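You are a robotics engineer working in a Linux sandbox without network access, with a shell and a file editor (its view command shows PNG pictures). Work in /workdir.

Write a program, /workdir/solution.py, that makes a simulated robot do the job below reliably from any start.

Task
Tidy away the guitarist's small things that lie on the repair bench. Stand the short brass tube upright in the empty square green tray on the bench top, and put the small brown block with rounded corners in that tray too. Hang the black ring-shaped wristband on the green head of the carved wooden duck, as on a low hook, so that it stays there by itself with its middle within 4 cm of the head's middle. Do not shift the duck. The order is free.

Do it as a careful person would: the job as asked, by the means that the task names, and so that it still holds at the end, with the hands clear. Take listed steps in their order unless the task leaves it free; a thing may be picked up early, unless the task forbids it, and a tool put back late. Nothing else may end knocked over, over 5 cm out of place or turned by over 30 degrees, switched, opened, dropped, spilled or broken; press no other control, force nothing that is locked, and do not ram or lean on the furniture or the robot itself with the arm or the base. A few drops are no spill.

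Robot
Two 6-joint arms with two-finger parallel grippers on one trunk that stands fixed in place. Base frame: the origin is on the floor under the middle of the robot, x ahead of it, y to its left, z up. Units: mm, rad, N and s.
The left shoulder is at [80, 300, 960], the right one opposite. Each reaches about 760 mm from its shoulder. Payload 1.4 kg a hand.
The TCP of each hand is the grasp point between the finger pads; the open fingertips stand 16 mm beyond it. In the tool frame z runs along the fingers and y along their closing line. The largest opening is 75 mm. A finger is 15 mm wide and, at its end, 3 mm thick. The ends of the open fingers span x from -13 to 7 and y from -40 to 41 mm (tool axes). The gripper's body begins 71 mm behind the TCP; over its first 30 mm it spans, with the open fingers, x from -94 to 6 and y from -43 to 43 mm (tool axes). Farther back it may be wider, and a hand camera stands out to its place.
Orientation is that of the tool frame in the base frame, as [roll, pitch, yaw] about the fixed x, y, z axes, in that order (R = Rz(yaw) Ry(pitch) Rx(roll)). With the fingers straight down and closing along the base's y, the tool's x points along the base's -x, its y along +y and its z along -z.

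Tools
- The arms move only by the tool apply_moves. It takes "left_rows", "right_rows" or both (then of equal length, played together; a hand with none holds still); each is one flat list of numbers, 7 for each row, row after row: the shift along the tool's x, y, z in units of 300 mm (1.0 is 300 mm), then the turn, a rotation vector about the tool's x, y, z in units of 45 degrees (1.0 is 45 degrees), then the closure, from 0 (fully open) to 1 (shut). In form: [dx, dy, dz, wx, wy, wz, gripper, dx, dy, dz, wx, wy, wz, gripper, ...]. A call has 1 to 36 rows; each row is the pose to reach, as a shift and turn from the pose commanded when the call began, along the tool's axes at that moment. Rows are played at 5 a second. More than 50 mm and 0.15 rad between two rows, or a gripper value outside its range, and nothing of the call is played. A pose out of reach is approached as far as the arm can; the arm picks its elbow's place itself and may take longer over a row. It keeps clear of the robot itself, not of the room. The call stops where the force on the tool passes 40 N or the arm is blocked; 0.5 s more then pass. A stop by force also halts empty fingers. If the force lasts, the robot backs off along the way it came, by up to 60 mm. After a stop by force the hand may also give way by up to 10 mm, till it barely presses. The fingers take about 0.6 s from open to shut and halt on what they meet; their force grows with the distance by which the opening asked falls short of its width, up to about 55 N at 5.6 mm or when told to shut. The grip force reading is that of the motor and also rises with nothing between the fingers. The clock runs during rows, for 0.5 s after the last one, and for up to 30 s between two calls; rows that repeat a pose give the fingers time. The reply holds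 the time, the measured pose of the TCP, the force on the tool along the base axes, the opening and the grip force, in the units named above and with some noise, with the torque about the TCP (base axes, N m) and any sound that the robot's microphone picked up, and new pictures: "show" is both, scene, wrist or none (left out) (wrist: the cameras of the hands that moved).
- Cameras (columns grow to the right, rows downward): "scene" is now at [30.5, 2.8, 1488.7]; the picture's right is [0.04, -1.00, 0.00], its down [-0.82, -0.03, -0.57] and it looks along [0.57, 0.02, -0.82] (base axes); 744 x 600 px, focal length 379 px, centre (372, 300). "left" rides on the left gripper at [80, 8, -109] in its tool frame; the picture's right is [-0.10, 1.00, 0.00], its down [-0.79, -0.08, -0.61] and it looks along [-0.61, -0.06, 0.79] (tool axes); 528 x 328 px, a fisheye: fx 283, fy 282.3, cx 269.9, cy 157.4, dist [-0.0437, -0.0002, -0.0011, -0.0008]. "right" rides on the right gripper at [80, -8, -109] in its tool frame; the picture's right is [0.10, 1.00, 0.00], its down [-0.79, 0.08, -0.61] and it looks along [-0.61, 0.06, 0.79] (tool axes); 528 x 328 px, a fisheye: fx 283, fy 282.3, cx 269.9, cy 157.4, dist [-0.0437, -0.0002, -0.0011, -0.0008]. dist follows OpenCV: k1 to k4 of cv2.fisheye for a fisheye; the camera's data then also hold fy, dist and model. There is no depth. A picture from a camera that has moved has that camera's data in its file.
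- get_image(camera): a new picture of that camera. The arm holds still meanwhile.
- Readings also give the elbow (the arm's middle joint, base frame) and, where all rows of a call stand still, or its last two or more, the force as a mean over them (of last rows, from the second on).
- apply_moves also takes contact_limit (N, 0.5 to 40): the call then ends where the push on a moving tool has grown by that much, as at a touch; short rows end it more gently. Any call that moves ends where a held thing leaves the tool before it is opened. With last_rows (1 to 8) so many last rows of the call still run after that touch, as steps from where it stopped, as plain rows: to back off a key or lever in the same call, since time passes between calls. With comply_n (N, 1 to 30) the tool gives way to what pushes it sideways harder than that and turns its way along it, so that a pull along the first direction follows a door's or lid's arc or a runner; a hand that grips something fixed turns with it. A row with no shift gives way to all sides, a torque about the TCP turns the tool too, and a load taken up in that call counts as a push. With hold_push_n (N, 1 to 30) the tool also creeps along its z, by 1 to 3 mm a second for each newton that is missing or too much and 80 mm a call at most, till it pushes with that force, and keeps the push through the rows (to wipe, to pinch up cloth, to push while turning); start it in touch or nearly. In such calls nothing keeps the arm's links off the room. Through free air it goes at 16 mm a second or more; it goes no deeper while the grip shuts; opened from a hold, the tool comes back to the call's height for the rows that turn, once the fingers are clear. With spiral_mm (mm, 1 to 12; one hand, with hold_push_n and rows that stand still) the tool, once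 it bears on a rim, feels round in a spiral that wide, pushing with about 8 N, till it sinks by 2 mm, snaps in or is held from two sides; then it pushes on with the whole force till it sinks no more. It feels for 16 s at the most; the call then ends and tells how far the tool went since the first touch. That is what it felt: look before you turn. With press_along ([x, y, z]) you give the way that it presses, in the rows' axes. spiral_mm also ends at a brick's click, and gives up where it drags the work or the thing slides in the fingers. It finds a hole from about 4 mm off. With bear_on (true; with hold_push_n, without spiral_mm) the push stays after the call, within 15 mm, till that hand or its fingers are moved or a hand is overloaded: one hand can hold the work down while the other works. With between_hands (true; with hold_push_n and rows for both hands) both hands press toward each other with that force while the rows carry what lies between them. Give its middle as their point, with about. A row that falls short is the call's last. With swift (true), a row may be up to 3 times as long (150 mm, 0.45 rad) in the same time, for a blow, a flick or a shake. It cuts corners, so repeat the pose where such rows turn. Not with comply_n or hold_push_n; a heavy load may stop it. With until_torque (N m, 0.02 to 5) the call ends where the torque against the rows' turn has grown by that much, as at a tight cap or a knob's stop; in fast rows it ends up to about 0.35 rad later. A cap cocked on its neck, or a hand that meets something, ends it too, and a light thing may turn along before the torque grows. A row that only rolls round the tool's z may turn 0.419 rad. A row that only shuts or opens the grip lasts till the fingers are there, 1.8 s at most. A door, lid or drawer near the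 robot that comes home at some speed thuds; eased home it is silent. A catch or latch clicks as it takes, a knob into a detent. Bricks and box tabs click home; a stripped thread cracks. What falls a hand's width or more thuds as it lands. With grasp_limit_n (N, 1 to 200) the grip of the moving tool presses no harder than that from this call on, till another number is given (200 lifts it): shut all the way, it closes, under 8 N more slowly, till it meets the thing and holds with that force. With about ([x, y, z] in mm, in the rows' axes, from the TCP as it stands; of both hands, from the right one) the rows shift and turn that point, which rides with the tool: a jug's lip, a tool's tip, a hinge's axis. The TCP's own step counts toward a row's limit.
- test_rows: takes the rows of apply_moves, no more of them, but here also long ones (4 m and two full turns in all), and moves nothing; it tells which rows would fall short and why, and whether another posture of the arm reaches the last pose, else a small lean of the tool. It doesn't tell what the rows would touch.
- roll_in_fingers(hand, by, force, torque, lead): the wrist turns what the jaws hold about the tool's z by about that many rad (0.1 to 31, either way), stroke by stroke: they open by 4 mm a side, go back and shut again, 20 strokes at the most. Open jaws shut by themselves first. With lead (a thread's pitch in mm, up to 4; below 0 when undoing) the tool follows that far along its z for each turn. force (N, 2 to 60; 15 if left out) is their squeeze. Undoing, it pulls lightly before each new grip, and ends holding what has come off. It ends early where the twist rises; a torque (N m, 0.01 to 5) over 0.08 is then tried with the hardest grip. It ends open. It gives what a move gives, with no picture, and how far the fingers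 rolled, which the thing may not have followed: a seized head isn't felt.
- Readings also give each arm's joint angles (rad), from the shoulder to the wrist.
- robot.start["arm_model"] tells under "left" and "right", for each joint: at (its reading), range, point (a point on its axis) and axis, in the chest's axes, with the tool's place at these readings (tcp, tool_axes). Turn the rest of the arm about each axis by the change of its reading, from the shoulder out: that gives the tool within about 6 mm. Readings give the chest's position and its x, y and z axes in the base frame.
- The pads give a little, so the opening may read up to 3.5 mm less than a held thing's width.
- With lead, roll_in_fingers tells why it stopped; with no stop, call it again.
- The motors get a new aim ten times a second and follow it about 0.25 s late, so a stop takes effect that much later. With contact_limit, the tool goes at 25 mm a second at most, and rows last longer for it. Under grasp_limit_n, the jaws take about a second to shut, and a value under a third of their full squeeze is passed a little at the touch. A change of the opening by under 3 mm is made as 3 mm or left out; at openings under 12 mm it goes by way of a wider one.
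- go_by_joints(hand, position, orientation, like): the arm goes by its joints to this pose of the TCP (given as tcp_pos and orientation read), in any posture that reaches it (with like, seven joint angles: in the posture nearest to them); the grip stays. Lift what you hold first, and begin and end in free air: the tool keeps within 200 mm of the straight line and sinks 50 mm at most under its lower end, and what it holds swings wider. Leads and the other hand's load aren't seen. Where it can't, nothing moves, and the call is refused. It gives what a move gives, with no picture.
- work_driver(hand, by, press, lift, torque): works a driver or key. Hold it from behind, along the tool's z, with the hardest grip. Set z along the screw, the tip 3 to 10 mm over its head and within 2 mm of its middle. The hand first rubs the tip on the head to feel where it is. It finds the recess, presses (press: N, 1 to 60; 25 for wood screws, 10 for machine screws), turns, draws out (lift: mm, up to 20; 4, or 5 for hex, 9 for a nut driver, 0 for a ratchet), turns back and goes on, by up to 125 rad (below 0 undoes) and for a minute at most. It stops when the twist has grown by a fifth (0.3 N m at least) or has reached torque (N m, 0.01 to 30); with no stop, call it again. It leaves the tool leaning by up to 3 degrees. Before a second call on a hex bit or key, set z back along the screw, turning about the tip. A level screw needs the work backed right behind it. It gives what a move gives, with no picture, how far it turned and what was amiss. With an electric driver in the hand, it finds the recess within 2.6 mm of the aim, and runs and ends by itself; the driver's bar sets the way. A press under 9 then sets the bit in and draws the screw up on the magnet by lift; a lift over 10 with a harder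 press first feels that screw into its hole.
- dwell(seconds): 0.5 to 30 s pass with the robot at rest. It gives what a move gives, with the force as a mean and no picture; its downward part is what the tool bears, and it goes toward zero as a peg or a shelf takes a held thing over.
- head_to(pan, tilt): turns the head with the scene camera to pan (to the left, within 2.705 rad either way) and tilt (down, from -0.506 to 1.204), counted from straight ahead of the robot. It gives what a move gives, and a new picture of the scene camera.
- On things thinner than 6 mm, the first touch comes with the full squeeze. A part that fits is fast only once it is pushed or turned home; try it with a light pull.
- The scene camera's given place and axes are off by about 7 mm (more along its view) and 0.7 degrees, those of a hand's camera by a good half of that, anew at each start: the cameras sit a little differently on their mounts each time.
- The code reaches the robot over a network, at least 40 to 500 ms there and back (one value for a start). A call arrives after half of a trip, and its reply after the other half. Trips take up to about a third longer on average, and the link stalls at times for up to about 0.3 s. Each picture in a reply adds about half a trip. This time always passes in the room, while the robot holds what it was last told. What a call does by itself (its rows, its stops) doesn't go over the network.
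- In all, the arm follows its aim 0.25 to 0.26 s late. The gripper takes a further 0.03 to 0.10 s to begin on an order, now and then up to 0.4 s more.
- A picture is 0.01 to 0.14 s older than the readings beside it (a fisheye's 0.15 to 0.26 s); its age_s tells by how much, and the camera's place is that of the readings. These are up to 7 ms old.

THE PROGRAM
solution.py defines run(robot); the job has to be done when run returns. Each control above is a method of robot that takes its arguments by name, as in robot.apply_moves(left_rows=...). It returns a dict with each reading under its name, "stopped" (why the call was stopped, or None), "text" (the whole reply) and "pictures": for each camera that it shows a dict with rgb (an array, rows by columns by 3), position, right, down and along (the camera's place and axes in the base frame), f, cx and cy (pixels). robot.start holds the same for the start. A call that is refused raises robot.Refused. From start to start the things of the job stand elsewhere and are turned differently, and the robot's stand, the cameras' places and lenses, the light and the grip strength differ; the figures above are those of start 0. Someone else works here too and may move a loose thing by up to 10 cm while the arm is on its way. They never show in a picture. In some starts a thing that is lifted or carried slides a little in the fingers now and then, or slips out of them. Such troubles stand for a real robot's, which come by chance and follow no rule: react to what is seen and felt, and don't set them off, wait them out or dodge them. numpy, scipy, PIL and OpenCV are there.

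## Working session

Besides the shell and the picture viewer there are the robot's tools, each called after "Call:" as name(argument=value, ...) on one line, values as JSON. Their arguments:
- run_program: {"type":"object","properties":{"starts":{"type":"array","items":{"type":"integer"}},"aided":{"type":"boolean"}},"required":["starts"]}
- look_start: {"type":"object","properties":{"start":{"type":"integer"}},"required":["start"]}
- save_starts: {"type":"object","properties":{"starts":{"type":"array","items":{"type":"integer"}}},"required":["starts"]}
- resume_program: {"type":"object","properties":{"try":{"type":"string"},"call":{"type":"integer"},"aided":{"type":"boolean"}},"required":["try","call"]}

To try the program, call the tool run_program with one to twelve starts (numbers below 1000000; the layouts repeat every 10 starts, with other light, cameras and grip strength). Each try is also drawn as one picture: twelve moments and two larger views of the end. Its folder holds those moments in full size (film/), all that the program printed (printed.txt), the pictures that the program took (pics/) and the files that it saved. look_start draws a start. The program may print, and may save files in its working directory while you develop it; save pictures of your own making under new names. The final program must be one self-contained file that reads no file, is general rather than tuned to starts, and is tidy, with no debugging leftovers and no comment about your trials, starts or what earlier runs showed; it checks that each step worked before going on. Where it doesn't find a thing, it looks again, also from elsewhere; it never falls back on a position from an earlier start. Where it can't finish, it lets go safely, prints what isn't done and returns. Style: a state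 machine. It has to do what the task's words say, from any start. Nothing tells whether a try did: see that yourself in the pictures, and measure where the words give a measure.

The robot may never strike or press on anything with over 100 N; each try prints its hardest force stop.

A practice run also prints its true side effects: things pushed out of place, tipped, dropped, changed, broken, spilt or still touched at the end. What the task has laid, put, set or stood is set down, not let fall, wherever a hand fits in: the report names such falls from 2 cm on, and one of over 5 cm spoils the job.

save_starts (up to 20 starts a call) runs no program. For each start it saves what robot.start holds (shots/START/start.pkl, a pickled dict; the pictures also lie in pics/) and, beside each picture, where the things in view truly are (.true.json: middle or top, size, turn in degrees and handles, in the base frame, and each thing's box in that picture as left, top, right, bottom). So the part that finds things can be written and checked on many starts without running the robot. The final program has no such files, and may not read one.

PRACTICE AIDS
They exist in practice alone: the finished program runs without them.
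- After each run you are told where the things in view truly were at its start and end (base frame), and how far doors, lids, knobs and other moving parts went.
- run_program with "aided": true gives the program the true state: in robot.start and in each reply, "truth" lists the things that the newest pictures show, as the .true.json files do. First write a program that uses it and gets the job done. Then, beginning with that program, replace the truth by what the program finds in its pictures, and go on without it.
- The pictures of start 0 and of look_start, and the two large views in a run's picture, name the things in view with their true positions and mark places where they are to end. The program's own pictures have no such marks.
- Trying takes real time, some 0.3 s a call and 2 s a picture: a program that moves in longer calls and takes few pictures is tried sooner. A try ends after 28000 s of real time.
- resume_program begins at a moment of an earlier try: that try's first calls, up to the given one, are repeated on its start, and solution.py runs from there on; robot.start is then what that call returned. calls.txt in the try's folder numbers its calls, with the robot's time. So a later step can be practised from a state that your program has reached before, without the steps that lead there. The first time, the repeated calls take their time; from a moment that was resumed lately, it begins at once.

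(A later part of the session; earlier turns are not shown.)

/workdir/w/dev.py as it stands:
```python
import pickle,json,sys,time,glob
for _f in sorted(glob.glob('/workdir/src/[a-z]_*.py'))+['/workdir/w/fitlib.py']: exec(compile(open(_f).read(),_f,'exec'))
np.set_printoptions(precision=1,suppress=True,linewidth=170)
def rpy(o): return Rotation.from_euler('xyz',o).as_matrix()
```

```bash
cd /workdir; cat src/f_plan.py src/g_job.py
```

```text
# ---------------------------------------------------------------- planning

class Plan:
    """Tool poses to go through, the thing that they relate to, the width to hold, and the
    fingers' opening before or after the hold."""

    def __init__(self, stations, anchor, width, margin, risk, kind=None):
        self.stations, self.anchor, self.risk, self.kind = stations, anchor, risk, kind
        self.width, self.opening = width, min(OPEN, width + margin)


def between(stations, steps):
    return [a.toward(b, i / steps) for a, b in zip(stations, stations[1:]) for i in range(steps)] + stations[-1:]


def levelled(axes, up):
    """The axes turned the shortest way that makes their direction `up` point up."""
    now = axes @ up
    return turn(unit(np.cross(now, UP)) * np.arccos(np.clip(now[2], -1, 1))) @ axes


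def nearest_axis(axes, direction):
    both = np.r_[axes, -axes]
    return both[(both @ direction).argmax()]


def lies(name, pose):
    return name == "tube" and abs(pose.R[2, 2]) < 0.7


class Planner:
    """Tries many ways for a hand, and rates each by its nearness to things, to joint limits and
    to the ends of plans that have failed."""

    def __init__(self, bench, arms):
        self.bench, self.arms, self.failures = bench, arms, []

    def risks(self, arm, paths, opening, load=NOTHING, but=(), scale=6.0):
        """One number for each path of tool poses; infinite where it is blocked or out of reach."""
        spare = arm.spare([pose for path in paths for pose in path]).reshape(len(paths), -1).min(1)
        risks, fit = np.full(len(paths), np.inf), np.flatnonzero(spare > 0.02)
        if len(fit):
            hand = np.concatenate([HAND_BODY] + [pose(FINGER_EDGES) for pose in finger_poses(opening)])
            clouds = np.array([[pose(np.r_[hand, load]) for pose in paths[i]] for i in fit])
            room = self.bench.clearance(clouds, but).min(1)
            heights = clouds[:, :, :len(hand), 2].min(1) - BENCH
            body = heights[:, :len(HAND_BODY)].min(1)
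            risk = np.exp(-room / scale) + 0.5 * np.exp(-body / 5) + 0.5 * np.exp(-spare[fit] / 0.08)
            risks[fit] = np.where((room > 3) & (body > 2) & (heights.min(1) > 0), risk, np.inf)
        return risks

    def rated(self, arm, plans, load=NOTHING, but=()):
        """The plans that can be done, the safest first."""
        for opening in {plan.opening for plan in plans}:
            group = [plan for plan in plans if plan.opening == opening]
            paths = [between(plan.stations, 2) for plan in group]
            for plan, risk in zip(group, self.risks(arm, paths, opening, load, but)):
                plan.risk += risk
        plans = [plan for plan in plans if plan.risk < np.inf]
        for plan in plans:
            for distance, angle in map(plan.stations[-1].gap, self.failures):
                plan.risk += 0.3 * np.exp(-distance / 25 - angle / 0.3)
        return sorted(plans, key=lambda plan: plan.risk)

    def route(self, arm, goal):
        """Waypoints above the hand and above the goal. An empty hand goes high; a load stays low,
        as long as it is known where everything is."""
        def raised(pose):
            rises = np.unique(np.maximum(0, BENCH + np.arange(70, 191, 20) - pose.p[2]))
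            across = yawed(arm.heading(pose.p))[:, 1]
            return [pose.shifted(rise * UP).turned(-0.15 * DEG * rise * across) for rise in rises]

        routes = [[up, over] for up in raised(arm.tool) for over in raised(goal)]
        risks = self.risks(arm, [between(route, 20) for route in routes], arm.opening, arm.load, scale=12)
        if risks.min() == np.inf:
            raise Trouble(f"there is no free way for the {arm.side} hand")
        heights = np.array([(up.p[2] + over.p[2]) / 2 for up, over in routes])
        return routes[(risks + heights / (350 if arm.held and not self.bench.lost else -350)).argmin()]

    def holds(self, arm, name):
        """Ways to take a thing: its kind, heading, the point between the pads and the width there."""
        pose = self.bench.poses[name]
        headings = arm.heading(pose.p) + np.arange(-75, 76, 15) * DEG
        if name == "band":
            for heading in headings:
                for side in (-1, 1):
                    yield side, heading, pose.p + side * BAND_MIDDLE * yawed(heading)[:, 1], BAND_PINCH
        elif name == "tube" and not lies(name, pose):
            for heading in headings:
                yield 0, heading, pose.p + TUBE_HOLD * UP, 2 * TUBE_RADIUS
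        else:
            for index, width in enumerate(np.ptp(SHAPES[name].corners, axis=0).round()):
                for side in (-1, 1) if abs(pose.R[2, index]) < 0.5 else ():
                    forward = side * unit(np.cross(pose.R[:, index], UP))
                    offset = TUBE_HOLD if name == "tube" and index < 2 else 0
                    yield (index, side), np.arctan2(forward[1], forward[0]), pose.p + offset * forward, width

    def picks(self, arm, name):
        """The safest pick for each kind of hold and each lean of the hand. The duck, which must
        not be shifted, gets a wide berth."""
        plans, pose, duck = [], self.bench.poses[name], self.bench.poses.get("duck", ORIGIN)
        lowest = 0.7 * self.bench.ground(pose.p) + 0.3 * pose.p[2]
        for kind, heading, point, width in self.holds(arm, name):
            for lean in range(-32 if lies(name, pose) else 0, 62, 4):
                axes = hand_axes(heading, lean * DEG)
                tips = (point + FINGER_EDGES @ axes.T)[:, 2].min()
                back = -axes[:, 2] * [1, 1, 0]
                tool = Pose(point + max(0, lowest - tips) * (UP + 0.8 * back), axes)
                stations = [tool.shifted(70 * UP + 45 * back), tool.shifted(25 * UP), tool]
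                risk = 0.2 * (1 - np.cos(heading - arm.heading(point)))
                risk += 0.3 * ramp(-length(tool(PALM.mean(0)) - duck.p), -260, -100)
                plans += [Plan(stations, name, width, margin, risk, (kind, lean)) for margin in (30, 14)]
        return list({plan.kind: plan for plan in self.rated(arm, plans)[::-1]}.values())

    def settings(self, arm, name, grip, up, spots, swings):
        """Tool poses that rest the held thing on the spots, with its direction `up` pointing up."""
        level = levelled(hand_axes(0, np.arctan2(-up[0], -up[2])), up)
        depth = (grip(SHAPES[name].corners) @ up).min()
        for spot in spots:
            for swing in swings:
                axes = yawed(arm.heading(spot) + swing * DEG) @ level
                yield Pose((spot - axes @ grip.p) * [1, 1, 0] + (self.bench.ground(spot) - depth) * UP, axes)

    def into_tray(self, arm, name, grip, width):
        """The first thing leaves room for the second: the block on the far side, the tube in a corner."""
        tray, plans = self.bench.poses["tray"], []
        first = not any(self.bench.done(other) for other in ("block", "tube"))
        up = nearest_axis(grip.R.T[2:] if name == "tube" else grip.R.T, USUAL_UP)
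        steps = [-33, -23, 0, 23, 33] if name == "tube" else [-30, -17, 0, 17, 30]
        for tool in self.settings(arm, name, grip, up, tray(grid(steps, steps, [0])), (-30, -15, 0, 15, 30)):
            stations, spoke = [tool.shifted(rise * UP) for rise in (TRAY_HEIGHT + 25, 26, 0)], tool(grip.p) - tray.p
            crowding = 0.02 * (47 - length(spoke[:2])) if name == "tube" else 0.006 * (40 - spoke @ ahead(tool))
            plans += [Plan(stations, "tray", width, margin, first * crowding + 1 / margin) for margin in (20, 10)]
        return self.rated(arm, plans, grip(SHAPES[name].corners), [name])

    def onto_duck(self, arm, name, grip, width):
        """The band is lowered along its axis, its back first, till its front meets the bill."""
        plans = []
        upright = grip if grip.R[:, 2] @ USUAL_UP > 0 else grip @ ORIGIN.turned([np.pi, 0, 0])
        across = np.arctan2(-upright.R[1, 0], upright.R[1, 1])
        for tilt in range(0, 27, 2):
            slope = self.bench.poses["duck"] @ Pose([2, 0, 0], turn([0, tilt * DEG, 0]))
            for swing in range(-45, 46, 15):
                hand = ORIGIN.turned((swing * DEG - across) * UP) @ upright.inverse()
                stations = [slope @ hand.shifted([0, 2.5 * np.sign(hand.p[1]), height])
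                            for height in (46, 28, 5 - 0.45 * tilt)]
                plans.append(Plan(stations, "duck", BAND_PINCH, 9, 0.03 * (26 - tilt)))
        return self.rated(arm, plans, but=[name])

    def onto_bench(self, arm, name, grip, width):
        """A free place from which the arm nearest to the thing's destination can take it well."""
        destination = self.bench.poses.get(DESTINATION[name], arm.tool).p
        finisher = min(self.arms, key=lambda each: length(each.chain.points[0] - destination))
        up, plans = nearest_axis(grip.R.T, USUAL_UP), []
        spots = grid(range(self.bench.front + 45, 600, 40), range(-330, 340, 55), [BENCH])
        for tool in self.settings(arm, name, grip, up, spots, range(-90, 91, 30)):
            pose = tool @ grip
            spoke = (pose.p - finisher.chain.points[0]) * [1, 1, 0]
            awkward = ((length(spoke) - 420) / 200) ** 2 + lies(name, pose) * 2 * (unit(spoke) @ pose.R[:, 2]) ** 2
            awkward += np.exp(-self.bench.clearance(pose.p[None] + 20 * UP, [name]) / 25)
            if self.bench.ground(pose.p) == BENCH:
                plans.append(Plan([tool.shifted(rise * UP) for rise in (60, 30, 0)], None, width, 16, awkward))
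        return self.rated(arm, plans, grip(SHAPES[name].corners), [name])

    def places(self, arm, name, grip, width, direct):
        method = self.onto_bench if not direct else self.onto_duck if name == "band" else self.into_tray
        return method(arm, name, grip, width)

    def transfer(self, name, direct):
        """The pick that, with its best place, is the safest way to move a thing: risk, arm, pick."""
        best = np.inf, None, None
        picks = [(arm, pick) for arm in self.arms for pick in self.picks(arm, name)]
        for arm, pick in sorted(picks, key=lambda each: each[1].risk):
            if pick.risk < best[0] - 0.1:
                grip = pick.stations[-1].inverse() @ self.bench.poses[name]
                for place in self.places(arm, name, grip, pick.width, direct)[:1]:
                    best = min(best, (pick.risk + place.risk, arm, pick), key=lambda each: each[0])
        return best


# ---------------------------------------------------------------- the job

GRIP_FORCE = 30
HEAD_POSES = ((0.0, 0.9), (0.3, 0.8), (-0.3, 0.8))
SWINGS = (25, 0, 45)
SCENE_SPREAD = spread_of(5, 0.5)
MOST_EFFORT = 150
UNDONE = {"block": "the block is not in the tray", "tube": "the tube does not stand in the tray",
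          "band": "the wristband does not hang on the duck's head"}


class Job:
    """The state machine. Each state is a method that returns the next one. States and setbacks
    count as effort; after too much of it, a held thing is put down and the job ends."""

    def __init__(self, robot):
        self.robot = robot
        self.arms = [Arm(robot, "right"), Arm(robot, "left")]
        self.bench = Bench()
        self.planner = Planner(self.bench, self.arms)
        self.arm, self.name, self.plan = self.arms[0], None, None
        self.trail, self.surveyed, self.effort, self.tries = [], False, 0, 0

    def run(self):
        state = self.survey
        while state and self.effort < MOST_EFFORT + 45:
            self.effort += 1
            try:
                state = state()
            except (Trouble, self.robot.Refused) as trouble:
                print(f"{state.__name__}: {trouble}")
                self.effort += 5
                state = self.recover if self.effort < MOST_EFFORT + 25 else self.abandon
        undone = [text for name, text in UNDONE.items() if not self.bench.done(name)]
        print("Not done: " + "; ".join(undone) if undone else "Done.")

    # ---- states

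    def survey(self):
        """Looks over the bench with the head, and with the hands for what that does not show."""
        if self.arm.held and self.scan(HEAD_POSES[:1]):
            return self.carry
        for arm in self.arms:
            self.park(arm)
        self.scan(HEAD_POSES)
        for arm, swing in [(arm, swing) for swing in SWINGS for arm in self.arms]:
            if self.bench.lost and not arm.held:
                self.overlook(arm, swing)
                self.park(arm)
        self.surveyed = not self.arm.held
        return self.carry if self.arm.held else self.choose

    def choose(self):
        """Decides on the next thing and the hand for it; a detour by the bench is the last resort."""
        names = [name for name, destination in DESTINATION.items() if self.effort < MOST_EFFORT
                 and not self.bench.done(name) and not self.bench.lost & {name, destination}]
        if not self.surveyed and (self.bench.lost or not names):
            return self.survey
        for direct in (True, False):
            options = []
            for name in names:
                risk, arm, pick = self.planner.transfer(name, direct)
                options += [(risk + 0.15 * len(options), name, arm, pick)] if pick else []
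                if risk < 0.9:
                    break
            if options:
                _, self.name, self.arm, self.plan = min(options, key=lambda each: each[0])
                return self.approach
        return None if self.surveyed else self.survey

    def approach(self):
        self.surveyed = False
        for arm in self.arms:
            if arm is not self.arm:
                self.park(arm)
        if self.arm.mount is None:
            if not any(self.overlook(self.arm, swing) for swing in SWINGS):
                raise Trouble(f"the {self.arm.side} hand's camera does not show the things")
            return self.choose
        self.arm.set_opening(self.plan.opening)
        return self.grasp if self.follow(self.plan) else self.choose

    def grasp(self):
        arm, width = self.arm, self.plan.width
        arm.set_opening(0, grasp_limit_n=GRIP_FORCE)
        if not max(1.5, width - 6) < arm.opening < width + 6:
            raise Trouble(f"the fingers closed to {arm.opening:.0f} mm on the {self.name}")
        arm.grip = arm.tool.inverse() @ self.bench.poses.pop(self.name)
        arm.grip.p[1] = np.sign(arm.grip.p[1]) * BAND_MIDDLE if self.name == "band" else 0
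        arm.held, arm.held_width, self.tries = self.name, arm.opening, 0
        return self.lift

    def lift(self):
        """Lifts the thing a little. One that slides far in the fingers is put back, to be taken anew."""
        arm, grip = self.arm, self.arm.grip
        arm.go(arm.tool.shifted(30 * UP), ROUGH)
        self.look()
        if length(arm.grip.p - grip.p) < 10:
            return self.carry
        self.put_down()
        return self.release

    def carry(self):
        """Takes the held thing to its destination or, failing that, to a free place."""
        arm = self.arm
        self.tries += 1
        direct = self.tries < 5 and self.effort < MOST_EFFORT and DESTINATION[arm.held] not in self.bench.lost
        load = arm, arm.held, arm.grip, arm.held_width
        plans = (direct and self.planner.places(*load, True)) or self.planner.places(*load, False)
        if not plans:
            raise Trouble(f"there is no place for the {arm.held}")
        self.plan = plans[0]
        return self.release if self.follow(self.plan) else self.carry

    def release(self):
        arm, name = self.arm, self.arm.held
        pose = arm.tool @ arm.grip
        if self.plan.anchor == "duck":
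            pose = self.bench.poses["duck"] @ hanging(0)
        else:
            pose.R = levelled(pose.R, nearest_axis(np.eye(3), pose.R[2]))
            pose.p[2] += self.bench.ground(pose.p) - pose(SHAPES[name].corners)[:, 2].min()
        self.bench.poses[name], arm.held = pose, None
        arm.set_opening(self.plan.opening)
        self.withdraw()
        self.look(name)
        return self.choose

    def recover(self):
        """Takes the hand back into free air, and looks at the bench anew."""
        arm = self.arm
        if self.plan:
            self.planner.failures.append(self.plan.stations[-1])
        arm.note(self.robot.dwell(seconds=1))
        if arm.slipped:
            self.bench.lost.add(arm.held)
            arm.held = None
        if not arm.held and arm.closure == 1:
            arm.set_opening(arm.opening + 14)
        self.withdraw()
        return self.survey

    def abandon(self):
        """The last resort: lowers a held thing till it rests on something, lets go and rises."""
        arm = self.arm
        if arm.held:
            self.put_down()
            arm.held = None
            arm.set_opening(arm.opening + 14)
        arm.go(arm.tool.shifted(80 * UP), ROUGH)

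    # ---- looking

    def scene_view(self, picture):
        view = View(picture, camera_pose(picture))
        view.screens += [(solid, view.camera.inverse()) for arm in self.arms for solid in arm.bulk()]
        return view

    def scan(self, head_poses):
        """Turns the head till it has shown where everything is, and tells whether it has."""
        for pan, tilt in head_poses:
            view = self.scene_view(self.robot.head_to(pan=pan, tilt=tilt)["pictures"]["scene"])
            if self.bench.front is None:
                self.bench.find_front(view)
            self.bench.explore(view, SCENE_SPREAD, set(SHAPES) - {self.arm.held})
            if not self.bench.lost:
                return True
        return False

    def overlook(self, arm, swing):
        """Looks over the bench from above, and searches for lost things. The fingertips show how
        the camera sits, and the things how the hand stands. Tells whether enough of them show."""
        heading = -arm.outward * swing * DEG
        position = (arm.chain.points[0] + 370 * yawed(heading)[:, 0]) * [1, 1, 0] + (BENCH + 205) * UP
        arm.set_opening(OPEN)
        self.travel(arm, Pose(position, hand_axes(heading, 28 * DEG)))
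        picture, mount = arm.pictures("wrist")[arm.side], arm.mount
        view = View(picture, arm.tool @ mount if mount else camera_pose(picture))
        if mount is None:
            view.camera, _ = view.fit(view.camera, [(OPEN_TIPS, arm.tool, np.zeros(6))], spread_of(6, 0.3))
            mount = arm.tool.inverse() @ view.camera
        view.add_fingers(arm.tool, arm.opening)
        view.aim(self.bench.placed(self.bench.lost))
        view.camera, matches = self.bench.match(view, spread_of(10, 2), {})
        if sum(match.quality > SEEN for match in matches.values()) < (1 if arm.mount else 2):
            return False
        self.bench.explore(view, spread_of(5, 1), set(self.bench.lost))
        arm.mount = mount
        arm.sight(view.camera)
        return True

    def look(self, wanted=None, distance=5):
        """Measures the held thing, the things on the bench and the hand's true pose, and checks
        with the head that nothing has been moved. Tells whether the wanted thing shows."""
        arm, lost = self.arm, set(self.bench.lost)
        pictures = arm.pictures("both")
        view = View(pictures[arm.side], arm.tool @ arm.mount)
        view.add_fingers(arm.tool, arm.opening)
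        if arm.held:
            self.measure_grip(view)
        shown = self.bench.track(view, arm.doubt(), {wanted: distance})
        if shown:
            arm.sight(view.camera)
        self.bench.check(self.scene_view(pictures["scene"]), SCENE_SPREAD, dict.fromkeys(SHAPES, 4))
        if self.bench.lost - lost:
            raise Trouble(f"the {min(self.bench.lost - lost)} is not where it was")
        return wanted is None or wanted in shown

    def measure_grip(self, view):
        """Finds out whether the held thing has slid down between the pads. Only the band shows
        well how it has turned there."""
        arm, shape, others = self.arm, SHAPES[self.arm.held], self.bench.placed(self.bench.lost)
        pitch, angles = (0.1, [0, -0.35, 0.35]) if arm.held == "band" else (0.02, [0])

        def fitted(drop, angle):
            pose = (arm.tool @ arm.grip.turned([0, angle, 0])).shifted(-drop * UP)
            return view.fit(view.camera, [(shape, pose, np.array([1, 1, 3, pitch, pitch, 0.02]))], others=others)[1][0]

        _, before = view.trace(shape, arm.tool @ arm.grip, view.camera, others, 2)
        if before.visible > 0.55:
            best = fitted(0, 0)
            if best.quality < HELD:
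                matches = [fitted(*change) for change in grid(range(-6, 37, 6), angles)]
                best = max([best] + matches, key=lambda match: match.quality * (match.visible > 0.45))
            if best.quality > max(HELD, before.quality + 0.2):
                arm.grip = arm.tool.inverse() @ best.pose
        view.screens += [(solid, arm.mount.inverse() @ arm.grip) for solid in shape.solids]

    # ---- moving

    def fly_over(self, arm, goal):
        up, over = self.planner.route(arm, goal)
        arm.go(up, ROUGH)
        arm.move(over)

    def travel(self, arm, goal):
        self.fly_over(arm, goal)
        arm.go(goal, ROUGH)

    def park(self, arm):
        """Takes a hand out of the head's view; with a load it stays over the bench."""
        x, y, height = (self.bench.front + 50, 450, 110) if arm.held else (300, 400, 190)
        goal = Pose([x, arm.outward * y, BENCH + height], hand_axes(arm.outward * 22 * DEG, 20 * DEG))
        if arm.tool.gap(goal)[0] > 30:
            self.travel(arm, goal)

    def follow(self, plan):
        """Goes through the stations with a look at each. They follow small changes of the anchor
        and the grip; after a large one the hand withdraws, and the answer is False."""
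        def frames():
            return self.bench.poses.get(plan.anchor, ORIGIN), arm.grip if arm.held else ORIGIN

        def goal(station):
            (anchor_then, grip_then), (anchor_now, grip_now) = planned, frames()
            return anchor_now @ anchor_then.inverse() @ station @ grip_then @ grip_now.inverse()

        arm, first, last = self.arm, plan.stations[0], plan.stations[-1]
        planned, self.trail = frames(), []
        self.fly_over(arm, first)
        if arm.tool.p[2] > first.p[2] + 30:
            self.look(plan.anchor)
        for station in plan.stations[:-1] if arm.held else plan.stations:
            for _ in range(3):
                arm.go(goal(station), ROUGH if station is first else FINE)
                if not self.look(plan.anchor, 5 if station is first else 2) and station is first:
                    self.bench.lost.add(plan.anchor)
                    raise Trouble(f"the hand's camera does not show the {plan.anchor}")
                distance, angle = station.gap(goal(station))
                if distance > 12 or angle > 8 * DEG:
                    self.withdraw()
                    return False
                if station is first or arm.tool.gap(goal(station))[0] < FINE + 1:
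                    break
            self.trail.append(arm.tool)
        if arm.held:
            arm.lower(goal(last))
        return True

    def put_down(self):
        """Lowers the held thing straight down, till it rests on something."""
        load = self.arm.tool(self.arm.load)
        self.arm.lower(self.arm.tool.shifted((self.bench.ground(load.mean(0)) - load[:, 2].min()) * UP))

    def withdraw(self):
        """Goes back the way that the hand came."""
        trail, self.trail = self.trail, []
        for pose in trail[::-1]:
            if pose.p[2] > self.arm.tool.p[2] + 20:
                self.arm.go(pose, 4.5)


def run(robot):
    Job(robot).run()
```

```bash
cd /workdir; cat w/log.py w/force.py w/f_a.py w/p3.py w/sub.py; ls runs | tail -30; df -h /workdir | tail -1
```

```text
# development logging wrapper
import pickle,time,traceback
np.set_printoptions(precision=1,suppress=True,linewidth=200)
LIMIT=globals().get('LIMIT',700)
LOG=open('log.txt','w'); CALLS=open('moves.txt','w'); SNAP=[]; LAST={'t':0,'truth':[],'n':0}
def say(*a): print(f"{LAST['t']:5.0f}",*a,file=LOG,flush=True)
class Spy:
    def __init__(s,r): s._r=r; s.start=r.start; s.Refused=r.Refused; s.n=0
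    def __getattr__(s,k):
        f=getattr(s._r,k)
        def g(**kw):
            rep=f(**kw); s.n+=1; LAST['t']=rep.get('time_s',0); LAST['n']=s.n; LAST['rep']=rep
            if rep.get('pictures'): LAST['truth']=rep.get('truth',[])
            if rep.get('stopped'): say('STOP',f'c{s.n}',rep['stopped'])
            for side in ('left','right'):
                if side+'_rows' in kw:
                    r=np.reshape(kw[side+'_rows'],(-1,7)); R=Rotation.from_euler('xyz',rep[side+'_orientation']).as_matrix()
                    print(s.n,f"{LAST['t']:.0f}",side[0],len(r),'cmd',R@r[-1,:3]*300,'at',rep[side+'_tcp_pos'],'F',rep[side+'_ft_force'],'w',rep[side+'_grip_width'],file=CALLS,flush=True)
            for l in rep['text'].split('\n'):
                if 'sound' in l or 'heard' in l: say('SOUND',f'c{s.n}',l)
            return rep
        return g
def flat(p): return None if p is None else (p.p.copy(),p.R.copy())
def tru(n):
    for t in LAST['truth']:
        if NAMES.get(t['name'])==n and 'centre' in t: return t
_vi=View.__init__; _match=Bench.match; _mg=Job.measure_grip; _search=Bench.search; DEPTH=[0]
def vi(s,picture,camera): _vi(s,picture,camera); s.pic=picture
def match(s,*a):
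    r=_match(s,*a); LAST['m']=r[1]; LAST['cam']=r[0]
    for n,m in r[1].items():
        if m.visible>.5 and m.quality<GONE: say(f'    gone {n} {m.quality:.2f}/{m.visible:.1f}')
    return r
def search(s,view,name):
    m=_search(s,view,name); say(f'    search {name} {m.quality:.2f}/{m.visible:.1f}','' if m.pose is None else f'{m.pose.p} up{m.pose.R[2]}'); return m
def spy(name):
    f=getattr(Bench,name)
    def g(s,view,spread,wanted):
        if DEPTH[0]: return f(s,view,spread,wanted)
        j=LAST['job']; a=LAST.get('arm',j.arm); c0=view.camera; t0=time.process_time(); scene=view.fisheye is None
        SNAP.append(dict(kind=name,pic=view.pic,camera=flat(c0),spread=spread,wanted=list(wanted),poses={n:flat(p) for n,p in s.poses.items()},lost=set(s.lost),opening=a.opening,mount=flat(a.mount),tool=flat(a.tool),held=a.held,grip=flat(a.grip),truth=LAST['truth'],call=LAST['n'],
            screens=[(so.normals,so.offsets,flat(p)) for so,p in view.screens] if scene else []))
        DEPTH[0]=1
        try: r=f(s,view,spread,wanted)
        finally: DEPTH[0]=0
        T=truth(LAST['truth']); c1=LAST['cam']; SNAP[-1].update(after={n:flat(p) for n,p in s.poses.items()},camera_after=flat(c1))
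        w=[n for n in wanted if n in s.poses][:1] if len(wanted)==1 else []
        say(f"  {'watch' if name=='check' else 'scene' if scene else 'look'}#{len(SNAP)-1} c{LAST['n']}",'' if scene else f'd{c1.p-c0.p} {length(turn_vector(c1.R@c0.R.T))/DEG:.1f}',
            ' '.join(f"{n}:{m.quality:.2f}/{m.visible:.1f}" for n,m in LAST['m'].items() if m.visible>.15),'LOST '+','.join(s.lost) if s.lost else '',
            *[f'{n}@{s.poses[n].p}'+(f' e{s.poses[n].p-T[n].p}' if n in T else '') for n in w],f'{time.process_time()-t0:.1f}s'); return r
    setattr(Bench,name,g)
for _n in ('check','track','explore'): spy(_n)
def mg(s,view):
    arm=s.arm; g=arm.grip; _mg(s,view); sc=view.screens; view.screens=sc[:3]
    m=view.trace(SHAPES[arm.held],arm.grip,arm.mount,[(e,arm.tool.inverse()@p) for e,p in s.bench.placed()],2)[1]; W=arm.tool@arm.grip; t=tru(arm.held); view.screens=sc
    say('    grip',arm.grip.p,'SAME' if g is arm.grip else f'd{arm.grip.p-g.p} {turn_vector(arm.grip.R@g.R.T)/DEG}',f'q{m.quality:.2f}/{m.visible:.1f} w{arm.opening} at',W.p,f'tilt{np.arccos(min(1,abs(W.R[2,2])))/DEG:.0f}',(t['centre'],t['tilt']) if t else '')
_ov=Job.overlook
def ov(s,arm,swing):
    LAST['arm']=arm
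    try: r=_ov(s,arm,swing)
    finally: del LAST['arm']
    say('  overlook',arm.side,swing,r,'flaws',arm.flaws[:6]/DEG,arm.flaws[6:9],'mount',arm.mount and arm.mount.p); return r
View.__init__=vi; Bench.match=match; Bench.search=search; Job.measure_grip=mg; Job.overlook=ov
def wrap(name):
    f=getattr(Job,name)
    def g(s):
        if LAST['t']>LIMIT: say('CUT'); return None
        t0=time.process_time(); say(name.upper(),f"c{LAST.get('n')}")
        try: r=f(s)
        except Exception as e: say('  TROUBLE',repr(e)); raise
        p=s.plan
        if name in('choose','carry') and p and r and r.__name__!='survey':
            t=p.stations[-1]; say(f'  plan {s.name} {s.arm.side} {p.anchor} risk {p.risk:.2f} open {p.opening:.0f} at',t.p,f'lean {np.arctan2(t.R[:,2]@ahead(t),-t.R[2,2])/DEG:.0f} head {np.arctan2(*ahead(t)[1::-1])/DEG:.0f} {time.process_time()-t0:.1f}s', 'err' if name=='carry' else '', s.arm.tool.p-t.p if name=='carry' else '')
        return r
    g.__name__=name; setattr(Job,name,g)
for _n in ('survey','choose','approach','grasp','lift','carry','release','recover','abandon'): wrap(_n)
def run(robot):
    job=Job(Spy(robot)); LAST['job']=job
    try: job.run()
    except Exception: say(traceback.format_exc()); raise
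    finally:
        say('END',f'effort {job.effort}',{n:bool(job.bench.done(n)) for n in DESTINATION},[(n,tru(n)['centre'],tru(n)['tilt']) for n in SHAPES if tru(n)]); pickle.dump(SNAP,open('snap.pkl','wb'))
# forced slips (dev): FORCE = {name: (state, nth move within the state, fraction)}
_play=Arm.play; _carry=Job.carry; _lift=Job.lift; FS={'state':None,'n':0,'done':set()}
def play(s,aims,**o):
    rule=FORCE.get(s.held)
    if rule and s.held not in FS['done'] and FS['state']==rule[0] and len(aims)>1:
        FS['n']+=1
        if FS['n']>=rule[1]:
            FS['done'].add(s.held); k=max(1,int(len(aims)*rule[2]))
            _play(s,aims[:k]); say('FORCED DROP',s.held,s.tool.p)
            s.robot.apply_moves(**{s.side+'_rows':[0,0,0,0,0,0,0]*6}); s.robot.apply_moves(**{s.side+'_rows':[0,0,0,0,0,0,1]*8})
            aims=aims[k:] or [s.aim]
    return _play(s,aims,**o)
Arm.play=play
def mark(name,f):
    def g(s):
        FS['state'],FS['n']=name,0
        try: return f(s)
        finally: FS['state']=None
    g.__name__=name; setattr(Job,name,g)
mark('carry',_carry); mark('lift',_lift)
FORCE={'tube':('carry',2,0.3),'block':('carry',2,0.4),'band':('carry',2,0.45)}; LIMIT=1100
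# offline: fallen things at random places; simulate transfers. usage: p3.py name count [tray]
exec(open('w/dev.py').read())
from multiprocessing import Pool
class R: pass
name=sys.argv[1]; intray='tray' in sys.argv
def one(k):
    rng=np.random.default_rng(k); s=k%10
    r=R(); r.start=pickle.load(open(f'shots/{s}/start.pkl','rb')); job=Job(r); b=job.bench
    log=pickle.load(open(f'runs/004_start{s if s>4 else s+10}/log.pkl','rb')); T=truth([l[4] for l in log if l[0]=='head'][0]['truth'])
    b.poses=T; b.lost=set(); b.front=int(T['tray'].p[0]-198); p0=T[name].p.copy()
    if name=='tube':
        T['block']=Pose(T['tray'].p*[1,1,0]+[rng.choice([17,30]),0,868],yawed(rng.choice([0,np.pi/2])))
        if k%2: T['band']=T['duck']@hanging(0)
    while True:
        h,ax,_=SHAPES[name].rests[1 if name=='tube' else rng.integers(len(SHAPES[name].rests))]
        xy=T['tray'].p[:2]+rng.uniform(-50,50,2) if intray else p0[:2]+rng.normal(0,50,2)
        pose=Pose([*xy,0],yawed(rng.uniform(0,7))@ax); pose.p[2]=b.ground(pose.p)+h
        if pose.p[0]>b.front+10 and pose.p[0]<b.front+270 and (b.ground(pose.p)>BENCH)==intray and b.clearance(pose(SHAPES[name].corners),[name])>0: break
    T[name]=pose; d=pose.R[:,2]; out=f'{k} {pose.p[:2].round()} axis{np.arctan2(d[1],d[0])/DEG%180:.0f} room{b.clearance(pose(SHAPES[name].corners),[name]):.0f}: '; t0=time.time()
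    for step in range(5):
        for direct in (True,False):
            risk,arm,p=job.planner.transfer(name,direct)
            if p: break
        if not p: out+='NONE'; break
        g=p.stations[-1].inverse()@T[name]; pl=job.planner.places(arm,name,g,p.width,direct)[0]; T[name]=pl.stations[-1]@g; d=T[name].R[:,2]
        out+=f'{arm.side[0]} lean{p.kind[1]} {p.risk:.1f}+{pl.risk:.1f}>'+('TRAY' if direct else f'{T[name].p[:2].round()}'+(f'ax{np.arctan2(d[1],d[0])/DEG%180:.0f}' if lies(name,T[name]) else 'up'))+' | '
        if direct: break
    return b.done(name),out+f' {time.time()-t0:.0f}s'
sys.modules['x']=sys.modules['__main__']
with Pool(2) as pool: res=pool.map(one,range(int(sys.argv[2])),1)
for ok,o in res:
    if not ok or '-v' in sys.argv: print('ok ' if ok else 'BAD',o)
print(sum(r[0] for r in res),'of',len(res))
def sub(f,a,b):
    f='/workdir/src/'+f if '/' not in f else f
    s=open(f).read(); assert s.count(a)==1,(f,a,s.count(a)); open(f,'w').write(s.replace(a,b))
def between(f,a,b,new):
    f='/workdir/src/'+f if '/' not in f else f
    s=open(f).read(); i=s.index(a); j=s.index(b,i); open(f,'w').write(s[:i]+new+s[j:])
014_start33
015_start30
015_start32
016_start30
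016_start32
017_start34
017_start35
018_start30
018_start32
018_start33
019_start40
019_start41
019_start42
019_start43
019_start44
019_start45
019_start46
019_start47
019_start48
019_start49
020_start40
020_start44
020_start46
020_start49
021_start49
022_start49
023_start43
023_start45
023_start47
023_start48
/dev/vda        252G  2.7G   79G   4% /
```

```bash
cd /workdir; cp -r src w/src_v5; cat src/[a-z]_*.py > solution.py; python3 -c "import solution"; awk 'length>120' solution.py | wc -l
```

```text
0
```

Call:
run_program(starts=[50,51,52,53])

```text
start 50: the program ran to its end; ended at 310 s after 139 calls; force stops 0; side effects: none; picture: runs/024_start50/film.png
truly, at the start (base frame, mm): brass slide middle [654.0, -57.0, 880.0], turned -162.0 degrees; green tested tray top [620.0, -270.0, 853.0], turned 0.0 degrees; felt waxing block middle [452.0, -204.0, 865.0], turned 136.0 degrees; wristband middle [580.0, -40.0, 857.0], turned 0.0 degrees; carved duck middle [563.0, 150.0, 918.0], turned 0.0 degrees; green tested tray middle [620.0, -270.0, 875.0], turned 0.0 degrees; red instrument lead plug middle [710.0, 298.0, 857.0], turned 0.0 degrees; guitar lead far plug middle [555.0, 578.0, 857.0], turned -1.0 degrees; rechargeable battery middle [734.0, -236.0, 859.0], turned 99.0 degrees; fuzz pedal foot button middle [748.0, -350.0, 897.0], slid to -0.0 (shut 0.0, open 3.0); rechargeable battery middle [734.0, -188.0, 859.0], turned 94.0 degrees; red instrument lead far plug middle [750.0, 288.0, 857.0], turned 0.0 degrees; nine volt battery middle [734.0, -140.0, 859.0], turned 89.0 degrees; red instrument lead middle [730.0, 124.0, 854.0]; blue instrument lead plug middle [785.0, 298.0, 857.0], turned 0.0 degrees; nine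 volt battery middle [734.0, -93.0, 859.0], turned 84.0 degrees
truly, at the end (base frame, mm): brass slide middle [653.0, -293.0, 884.0], turned -169.0 degrees; green tested tray top [620.0, -270.0, 853.0], turned 0.0 degrees; felt waxing block middle [519.0, -197.0, 867.0], turned 81.0 degrees; wristband middle [513.0, 153.0, 954.0], turned 24.0 degrees; carved duck middle [563.0, 150.0, 918.0], turned 0.0 degrees; guitar lead far plug middle [555.0, 578.0, 857.0], turned -1.0 degrees; green tested tray middle [620.0, -270.0, 875.0], turned 0.0 degrees
truly, parts that move: fuzz pedal foot button slides from 0 (shut) to 3 (open) mm: -0 at the start, -0 to -0 on the way, -0 at the end; fuzz pedal fuzz knob turns from 0 (shut) to 270 (open) degrees: 135 at the start, 135 to 135 on the way, 135 at the end; fuzz pedal level knob turns from 0 (shut) to 270 (open) degrees: 135 at the start, 135 to 135 on the way, 135 at the end; battery tester test button slides from 0 (shut) to 3 (open) mm: -0 at the start, -0 to -0 on the way, -0 at the end
carry: the block slipped out of the fingers
approach: the block is not where it was
Not done: the block is not in the tray

start 51: the program ran to its end; ended at 187 s after 101 calls; force stops 0; side effects: none; picture: runs/024_start51/film.png
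truly, at the start (base frame, mm): brass slide middle [516.0, -38.0, 880.0], turned -106.0 degrees; green tested tray top [620.0, -220.0, 853.0], turned 0.0 degrees; felt waxing block middle [625.0, -93.0, 865.0], turned -22.0 degrees; wristband middle [580.0, 10.0, 857.0], turned 0.0 degrees; carved duck middle [563.0, 200.0, 918.0], turned 0.0 degrees; green tested tray middle [620.0, -220.0, 875.0], turned 0.0 degrees; red instrument lead plug middle [710.0, 348.0, 857.0], turned 0.0 degrees; fuzz pedal foot button middle [748.0, -300.0, 897.0], slid to -0.0 (shut 0.0, open 3.0); rechargeable battery middle [734.0, -186.0, 859.0], turned 99.0 degrees; red instrument lead far plug middle [750.0, 338.0, 857.0], turned 0.0 degrees; red instrument lead middle [730.0, 174.0, 854.0]; guitar lead far plug middle [555.0, 628.0, 857.0], turned -1.0 degrees; rechargeable battery middle [734.0, -138.0, 859.0], turned 94.0 degrees; fuzz pedal middle [790.0, -300.0, 870.0], turned -90.0 degrees; blue instrument lead plug middle [785.0, 348.0, 857.0], turned 0.0 degrees; nine volt battery middle [734.0, -90.0, 859.0], turned 89.0 degrees
truly, at the end (base frame, mm): brass slide middle [651.0, -197.0, 884.0], turned -149.0 degrees; green tested tray top [620.0, -220.0, 853.0], turned 0.0 degrees; felt waxing block middle [621.0, -237.0, 869.0], turned -8.0 degrees; wristband middle [512.0, 202.0, 954.0], turned 16.0 degrees; carved duck middle [563.0, 200.0, 918.0], turned 0.0 degrees; guitar lead far plug middle [555.0, 628.0, 857.0], turned -1.0 degrees; green tested tray middle [620.0, -220.0, 875.0], turned 0.0 degrees
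truly, parts that move: fuzz pedal foot button slides from 0 (shut) to 3 (open) mm: -0 at the start, -0 to -0 on the way, -0 at the end; battery tester test button slides from 0 (shut) to 3 (open) mm: -0 at the start, -0 to -0 on the way, -0 at the end; fuzz pedal fuzz knob turns from 0 (shut) to 270 (open) degrees: 135 at the start, 135 to 135 on the way, 135 at the end; fuzz pedal level knob turns from 0 (shut) to 270 (open) degrees: 135 at the start, 135 to 135 on the way, 135 at the end
Done.

start 52: the program ran to its end; ended at 186 s after 110 calls; force stops 0; side effects: none; picture: runs/024_start52/film.png
truly, at the start (base frame, mm): brass slide middle [654.0, -26.0, 880.0], turned -165.0 degrees; green tested tray top [620.0, -220.0, 853.0], turned 0.0 degrees; felt waxing block middle [444.0, -71.0, 865.0], turned 57.0 degrees; wristband middle [580.0, 10.0, 857.0], turned 0.0 degrees; carved duck middle [563.0, 200.0, 918.0], turned 0.0 degrees; green tested tray middle [620.0, -220.0, 875.0], turned 0.0 degrees; red instrument lead plug middle [710.0, 348.0, 857.0], turned 0.0 degrees; fuzz pedal foot button middle [748.0, -300.0, 897.0], slid to -0.0 (shut 0.0, open 3.0); red instrument lead far plug middle [750.0, 338.0, 857.0], turned 0.0 degrees; rechargeable battery middle [734.0, -186.0, 859.0], turned 99.0 degrees; red instrument lead middle [730.0, 174.0, 854.0]; guitar lead far plug middle [555.0, 628.0, 857.0], turned -1.0 degrees; rechargeable battery middle [734.0, -138.0, 859.0], turned 94.0 degrees; blue instrument lead plug middle [785.0, 348.0, 857.0], turned 0.0 degrees; fuzz pedal middle [790.0, -300.0, 870.0], turned -90.0 degrees; nine volt battery middle [734.0, -90.0, 859.0], turned 89.0 degrees
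truly, at the end (base frame, mm): brass slide middle [598.0, -242.0, 884.0], turned 178.0 degrees; green tested tray top [620.0, -220.0, 853.0], turned 0.0 degrees; felt waxing block middle [639.0, -220.0, 869.0], turned 8.0 degrees; wristband middle [512.0, 204.0, 953.0], turned 17.0 degrees; carved duck middle [564.0, 200.0, 918.0], turned 0.0 degrees; guitar lead far plug middle [555.0, 628.0, 857.0], turned -1.0 degrees; green tested tray middle [620.0, -220.0, 875.0], turned 0.0 degrees
truly, parts that move: fuzz pedal foot button slides from 0 (shut) to 3 (open) mm: -0 at the start, -0 to -0 on the way, -0 at the end; fuzz pedal fuzz knob turns from 0 (shut) to 270 (open) degrees: 135 at the start, 135 to 135 on the way, 135 at the end; battery tester test button slides from 0 (shut) to 3 (open) mm: -0 at the start, -0 to -0 on the way, -0 at the end; fuzz pedal level knob turns from 0 (shut) to 270 (open) degrees: 135 at the start, 135 to 135 on the way, 135 at the end
Done.

start 53: the program ran to its end; ended at 176 s after 102 calls; force stops 0; side effects: none; picture: runs/024_start53/film.png
truly, at the start (base frame, mm): brass slide middle [645.0, -65.0, 880.0], turned -163.0 degrees; green tested tray top [620.0, -170.0, 853.0], turned 0.0 degrees; felt waxing block middle [447.0, -112.0, 865.0], turned -3.0 degrees; wristband middle [580.0, 60.0, 857.0], turned 0.0 degrees; carved duck middle [563.0, 250.0, 918.0], turned 0.0 degrees; green tested tray middle [620.0, -170.0, 875.0], turned 0.0 degrees; fuzz pedal foot button middle [748.0, -250.0, 897.0], slid to -0.0 (shut 0.0, open 3.0); rechargeable battery middle [734.0, -136.0, 859.0], turned 99.0 degrees; fuzz pedal middle [790.0, -250.0, 870.0], turned -90.0 degrees; rechargeable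 battery middle [734.0, -88.0, 859.0], turned 94.0 degrees; fuzz pedal level knob middle [802.0, -276.0, 899.0], turned to 135.0 degrees (shut 0.0, open 270.0); fuzz pedal fuzz knob middle [802.0, -224.0, 899.0], turned to 135.0 degrees (shut 0.0, open 270.0); red instrument lead plug middle [710.0, 398.0, 857.0], turned 0.0 degrees; nine volt battery middle [734.0, -40.0, 859.0], turned 89.0 degrees; red instrument lead middle [730.0, 224.0, 854.0]; label roll middle [760.0, -540.0, 868.0], turned 0.0 degrees
truly, at the end (base frame, mm): brass slide middle [600.0, -141.0, 884.0], turned -156.0 degrees; green tested tray top [622.0, -164.0, 853.0], turned 1.0 degrees; felt waxing block middle [642.0, -163.0, 869.0], turned -1.0 degrees; wristband middle [512.0, 250.0, 953.0], turned 11.0 degrees; carved duck middle [563.0, 250.0, 918.0], turned -1.0 degrees; green tested tray middle [622.0, -164.0, 875.0], turned 1.0 degrees; red instrument lead plug middle [710.0, 398.0, 857.0], turned 0.0 degrees
truly, parts that move: fuzz pedal foot button slides from 0 (shut) to 3 (open) mm: -0 at the start, -0 to -0 on the way, -0 at the end; fuzz pedal level knob turns from 0 (shut) to 270 (open) degrees: 135 at the start, 135 to 135 on the way, 135 at the end; fuzz pedal fuzz knob turns from 0 (shut) to 270 (open) degrees: 135 at the start, 135 to 135 on the way, 135 at the end; battery tester test button slides from 0 (shut) to 3 (open) mm: -0 at the start, -0 to -0 on the way, -0 at the end
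Done.
```

View /workdir/runs/024_start50/film.png

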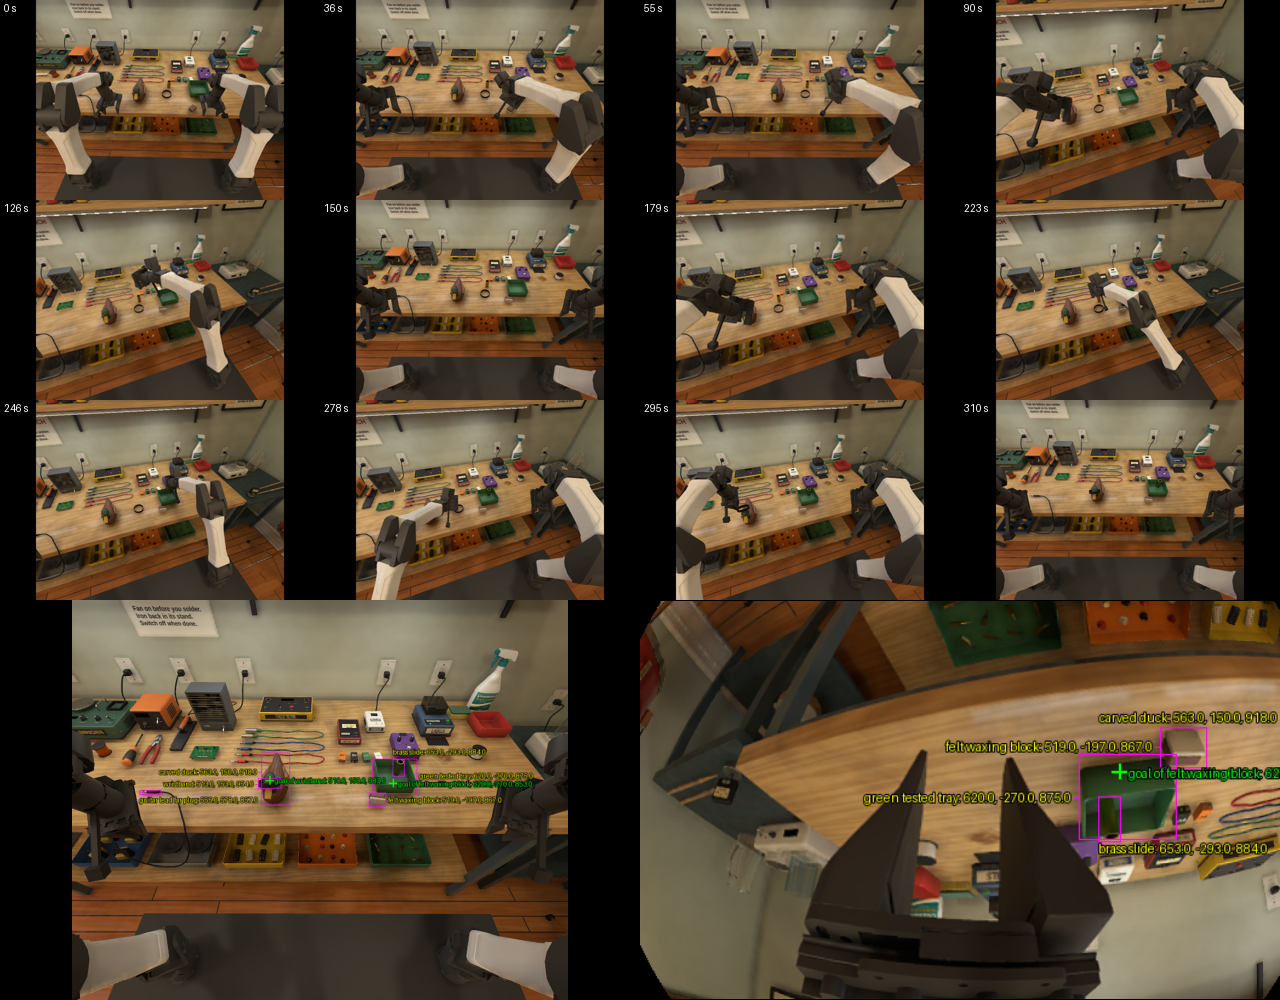

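```bash
cd /workdir/runs/024_start50; ls . pics | head -120 | tr '\n' ' '; cut -c1-160 calls.txt | head -150
```

```text
.: calls.txt film film.png pics printed.txt solution.py  pics: 000_left.json 000_left.png 000_right.json 000_right.png 000_scene.json 000_scene.png 006_scene.json 006_scene.png 010_right.json 010_right.png 014_right.json 014_right.png 014_scene.json 014_scene.png 016_right.json 016_right.png 016_scene.json 016_scene.png 018_right.json 018_right.png 018_scene.json 018_scene.png 021_right.json 021_right.png 021_scene.json 021_scene.png 024_right.json 024_right.png 024_scene.json 024_scene.png 031_scene.json 031_scene.png 032_scene.json 032_scene.png 033_scene.json 033_scene.png 037_right.json 037_right.png 042_left.json 042_left.png 048_right.json 048_right.png 053_left.json 053_left.png 059_right.json 059_right.png 059_scene.json 059_scene.png 061_right.json 061_right.png 061_scene.json 061_scene.png 064_right.json 064_right.png 064_scene.json 064_scene.png 067_right.json 067_right.png 067_scene.json 067_scene.png 074_scene.json 074_scene.png 075_scene.json 075_scene.png 076_scene.json 076_scene.png 079_right.json 079_right.png 085_left.json 085_left.png 090_right.json 090_right.png 095_left.json 095_left.png 100_right.json 100_right.png 100_scene.json 100_scene.png 102_right.json 102_right.png 102_scene.json 102_scene.png 104_right.json 104_right.png 104_scene.json 104_scene.png 108_right.json 108_right.png 108_scene.json 108_scene.png 112_right.json 112_right.png 112_scene.json 112_scene.png 115_right.json 115_right.png 115_scene.json 115_scene.png 119_right.json 119_right.png 119_scene.json 119_scene.png 125_right.json 125_right.png 125_scene.json 125_scene.png 131_left.json 131_left.png 131_scene.json 131_scene.png 133_left.json 1 2.2 s apply_moves
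2 4.3 s apply_moves
3 6.6 s apply_moves
4 8.6 s apply_moves
5 9.8 s head_to
6 17.9 s apply_moves
7 21.0 s apply_moves
8 21.8 s apply_moves
9 28.7 s apply_moves
10 32.2 s apply_moves
11 33.0 s apply_moves
12 35.0 s apply_moves
13 36.0 s apply_moves
14 38.4 s apply_moves
15 39.3 s apply_moves
16 41.1 s apply_moves
17 42.1 s apply_moves
18 43.0 s apply_moves
19 46.2 s apply_moves
20 47.5 s apply_moves
21 48.3 s apply_moves
22 51.1 s apply_moves
23 52.7 s dwell
24 54.6 s apply_moves
25 56.2 s apply_moves
26 59.3 s apply_moves
27 60.4 s head_to
28 65.0 s head_to
29 69.5 s head_to
30 74.4 s apply_moves
31 77.5 s apply_moves
32 78.3 s apply_moves
33 84.4 s apply_moves
34 86.1 s apply_moves
35 89.1 s apply_moves
36 90.0 s apply_moves
37 96.4 s apply_moves
38 98.0 s apply_moves
39 100.2 s apply_moves
40 101.1 s apply_moves
41 106.5 s apply_moves
42 108.2 s apply_moves
43 110.4 s apply_moves
44 111.2 s apply_moves
45 117.5 s apply_moves
46 121.4 s apply_moves
47 126.0 s apply_moves
48 126.9 s apply_moves
49 128.7 s apply_moves
50 129.5 s apply_moves
51 132.2 s apply_moves
52 133.2 s apply_moves
53 134.0 s apply_moves
54 135.9 s apply_moves
55 136.9 s apply_moves
56 137.8 s apply_moves
57 139.9 s dwell
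58 141.1 s apply_moves
59 142.8 s apply_moves
60 144.4 s apply_moves
61 149.1 s apply_moves
62 150.4 s head_to
63 154.8 s head_to
64 159.4 s head_to
65 164.2 s apply_moves
66 167.2 s apply_moves
67 168.1 s apply_moves
68 174.3 s apply_moves
69 175.9 s apply_moves
70 179.0 s apply_moves
71 179.9 s apply_moves
72 186.7 s apply_moves
73 188.3 s apply_moves
74 190.6 s apply_moves
75 191.4 s apply_moves
76 196.8 s apply_moves
77 198.4 s apply_moves
78 200.6 s apply_moves
79 201.4 s apply_moves
80 207.5 s apply_moves
81 211.3 s apply_moves
82 216.0 s apply_moves
83 216.8 s apply_moves
84 218.9 s apply_moves
85 219.7 s apply_moves
86 222.3 s apply_moves
87 223.2 s apply_moves
88 225.1 s apply_moves
89 226.1 s apply_moves
90 227.1 s apply_moves
91 227.9 s apply_moves
92 231.2 s apply_moves
93 232.4 s apply_moves
94 233.5 s apply_moves
95 234.3 s apply_moves
96 236.5 s apply_moves
97 239.3 s apply_moves
98 240.2 s apply_moves
99 242.8 s apply_moves
100 243.8 s apply_moves
101 244.8 s apply_moves
102 245.6 s apply_moves
103 247.4 s apply_moves
104 248.7 s apply_moves
105 250.5 s apply_moves
106 251.7 s apply_moves
107 253.3 s apply_moves
108 254.2 s apply_moves
109 257.8 s apply_moves
110 261.8 s apply_moves
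111 263.6 s apply_moves
112 268.3 s apply_moves
113 269.1 s apply_moves
114 271.1 s apply_moves
115 272.0 s apply_moves
116 274.6 s apply_moves
117 275.4 s apply_moves
118 277.2 s apply_moves
119 278.1 s apply_moves
120 281.4 s apply_moves
121 282.6 s apply_moves
122 283.5 s apply_moves
123 285.5 s apply_moves
124 288.2 s apply_moves
125 289.2 s apply_moves
126 290.1 s apply_moves
127 291.6 s apply_moves
128 292.7 s apply_moves
129 293.7 s apply_moves
130 294.6 s apply_moves
131 296.3 s apply_moves
132 297.8 s apply_moves
133 299.0 s apply_moves
134 300.8 s apply_moves
135 302.3 s apply_moves
136 303.1 s apply_moves
137 305.0 s apply_moves
138 308.4 s apply_moves
139 309.8 s head_to
```

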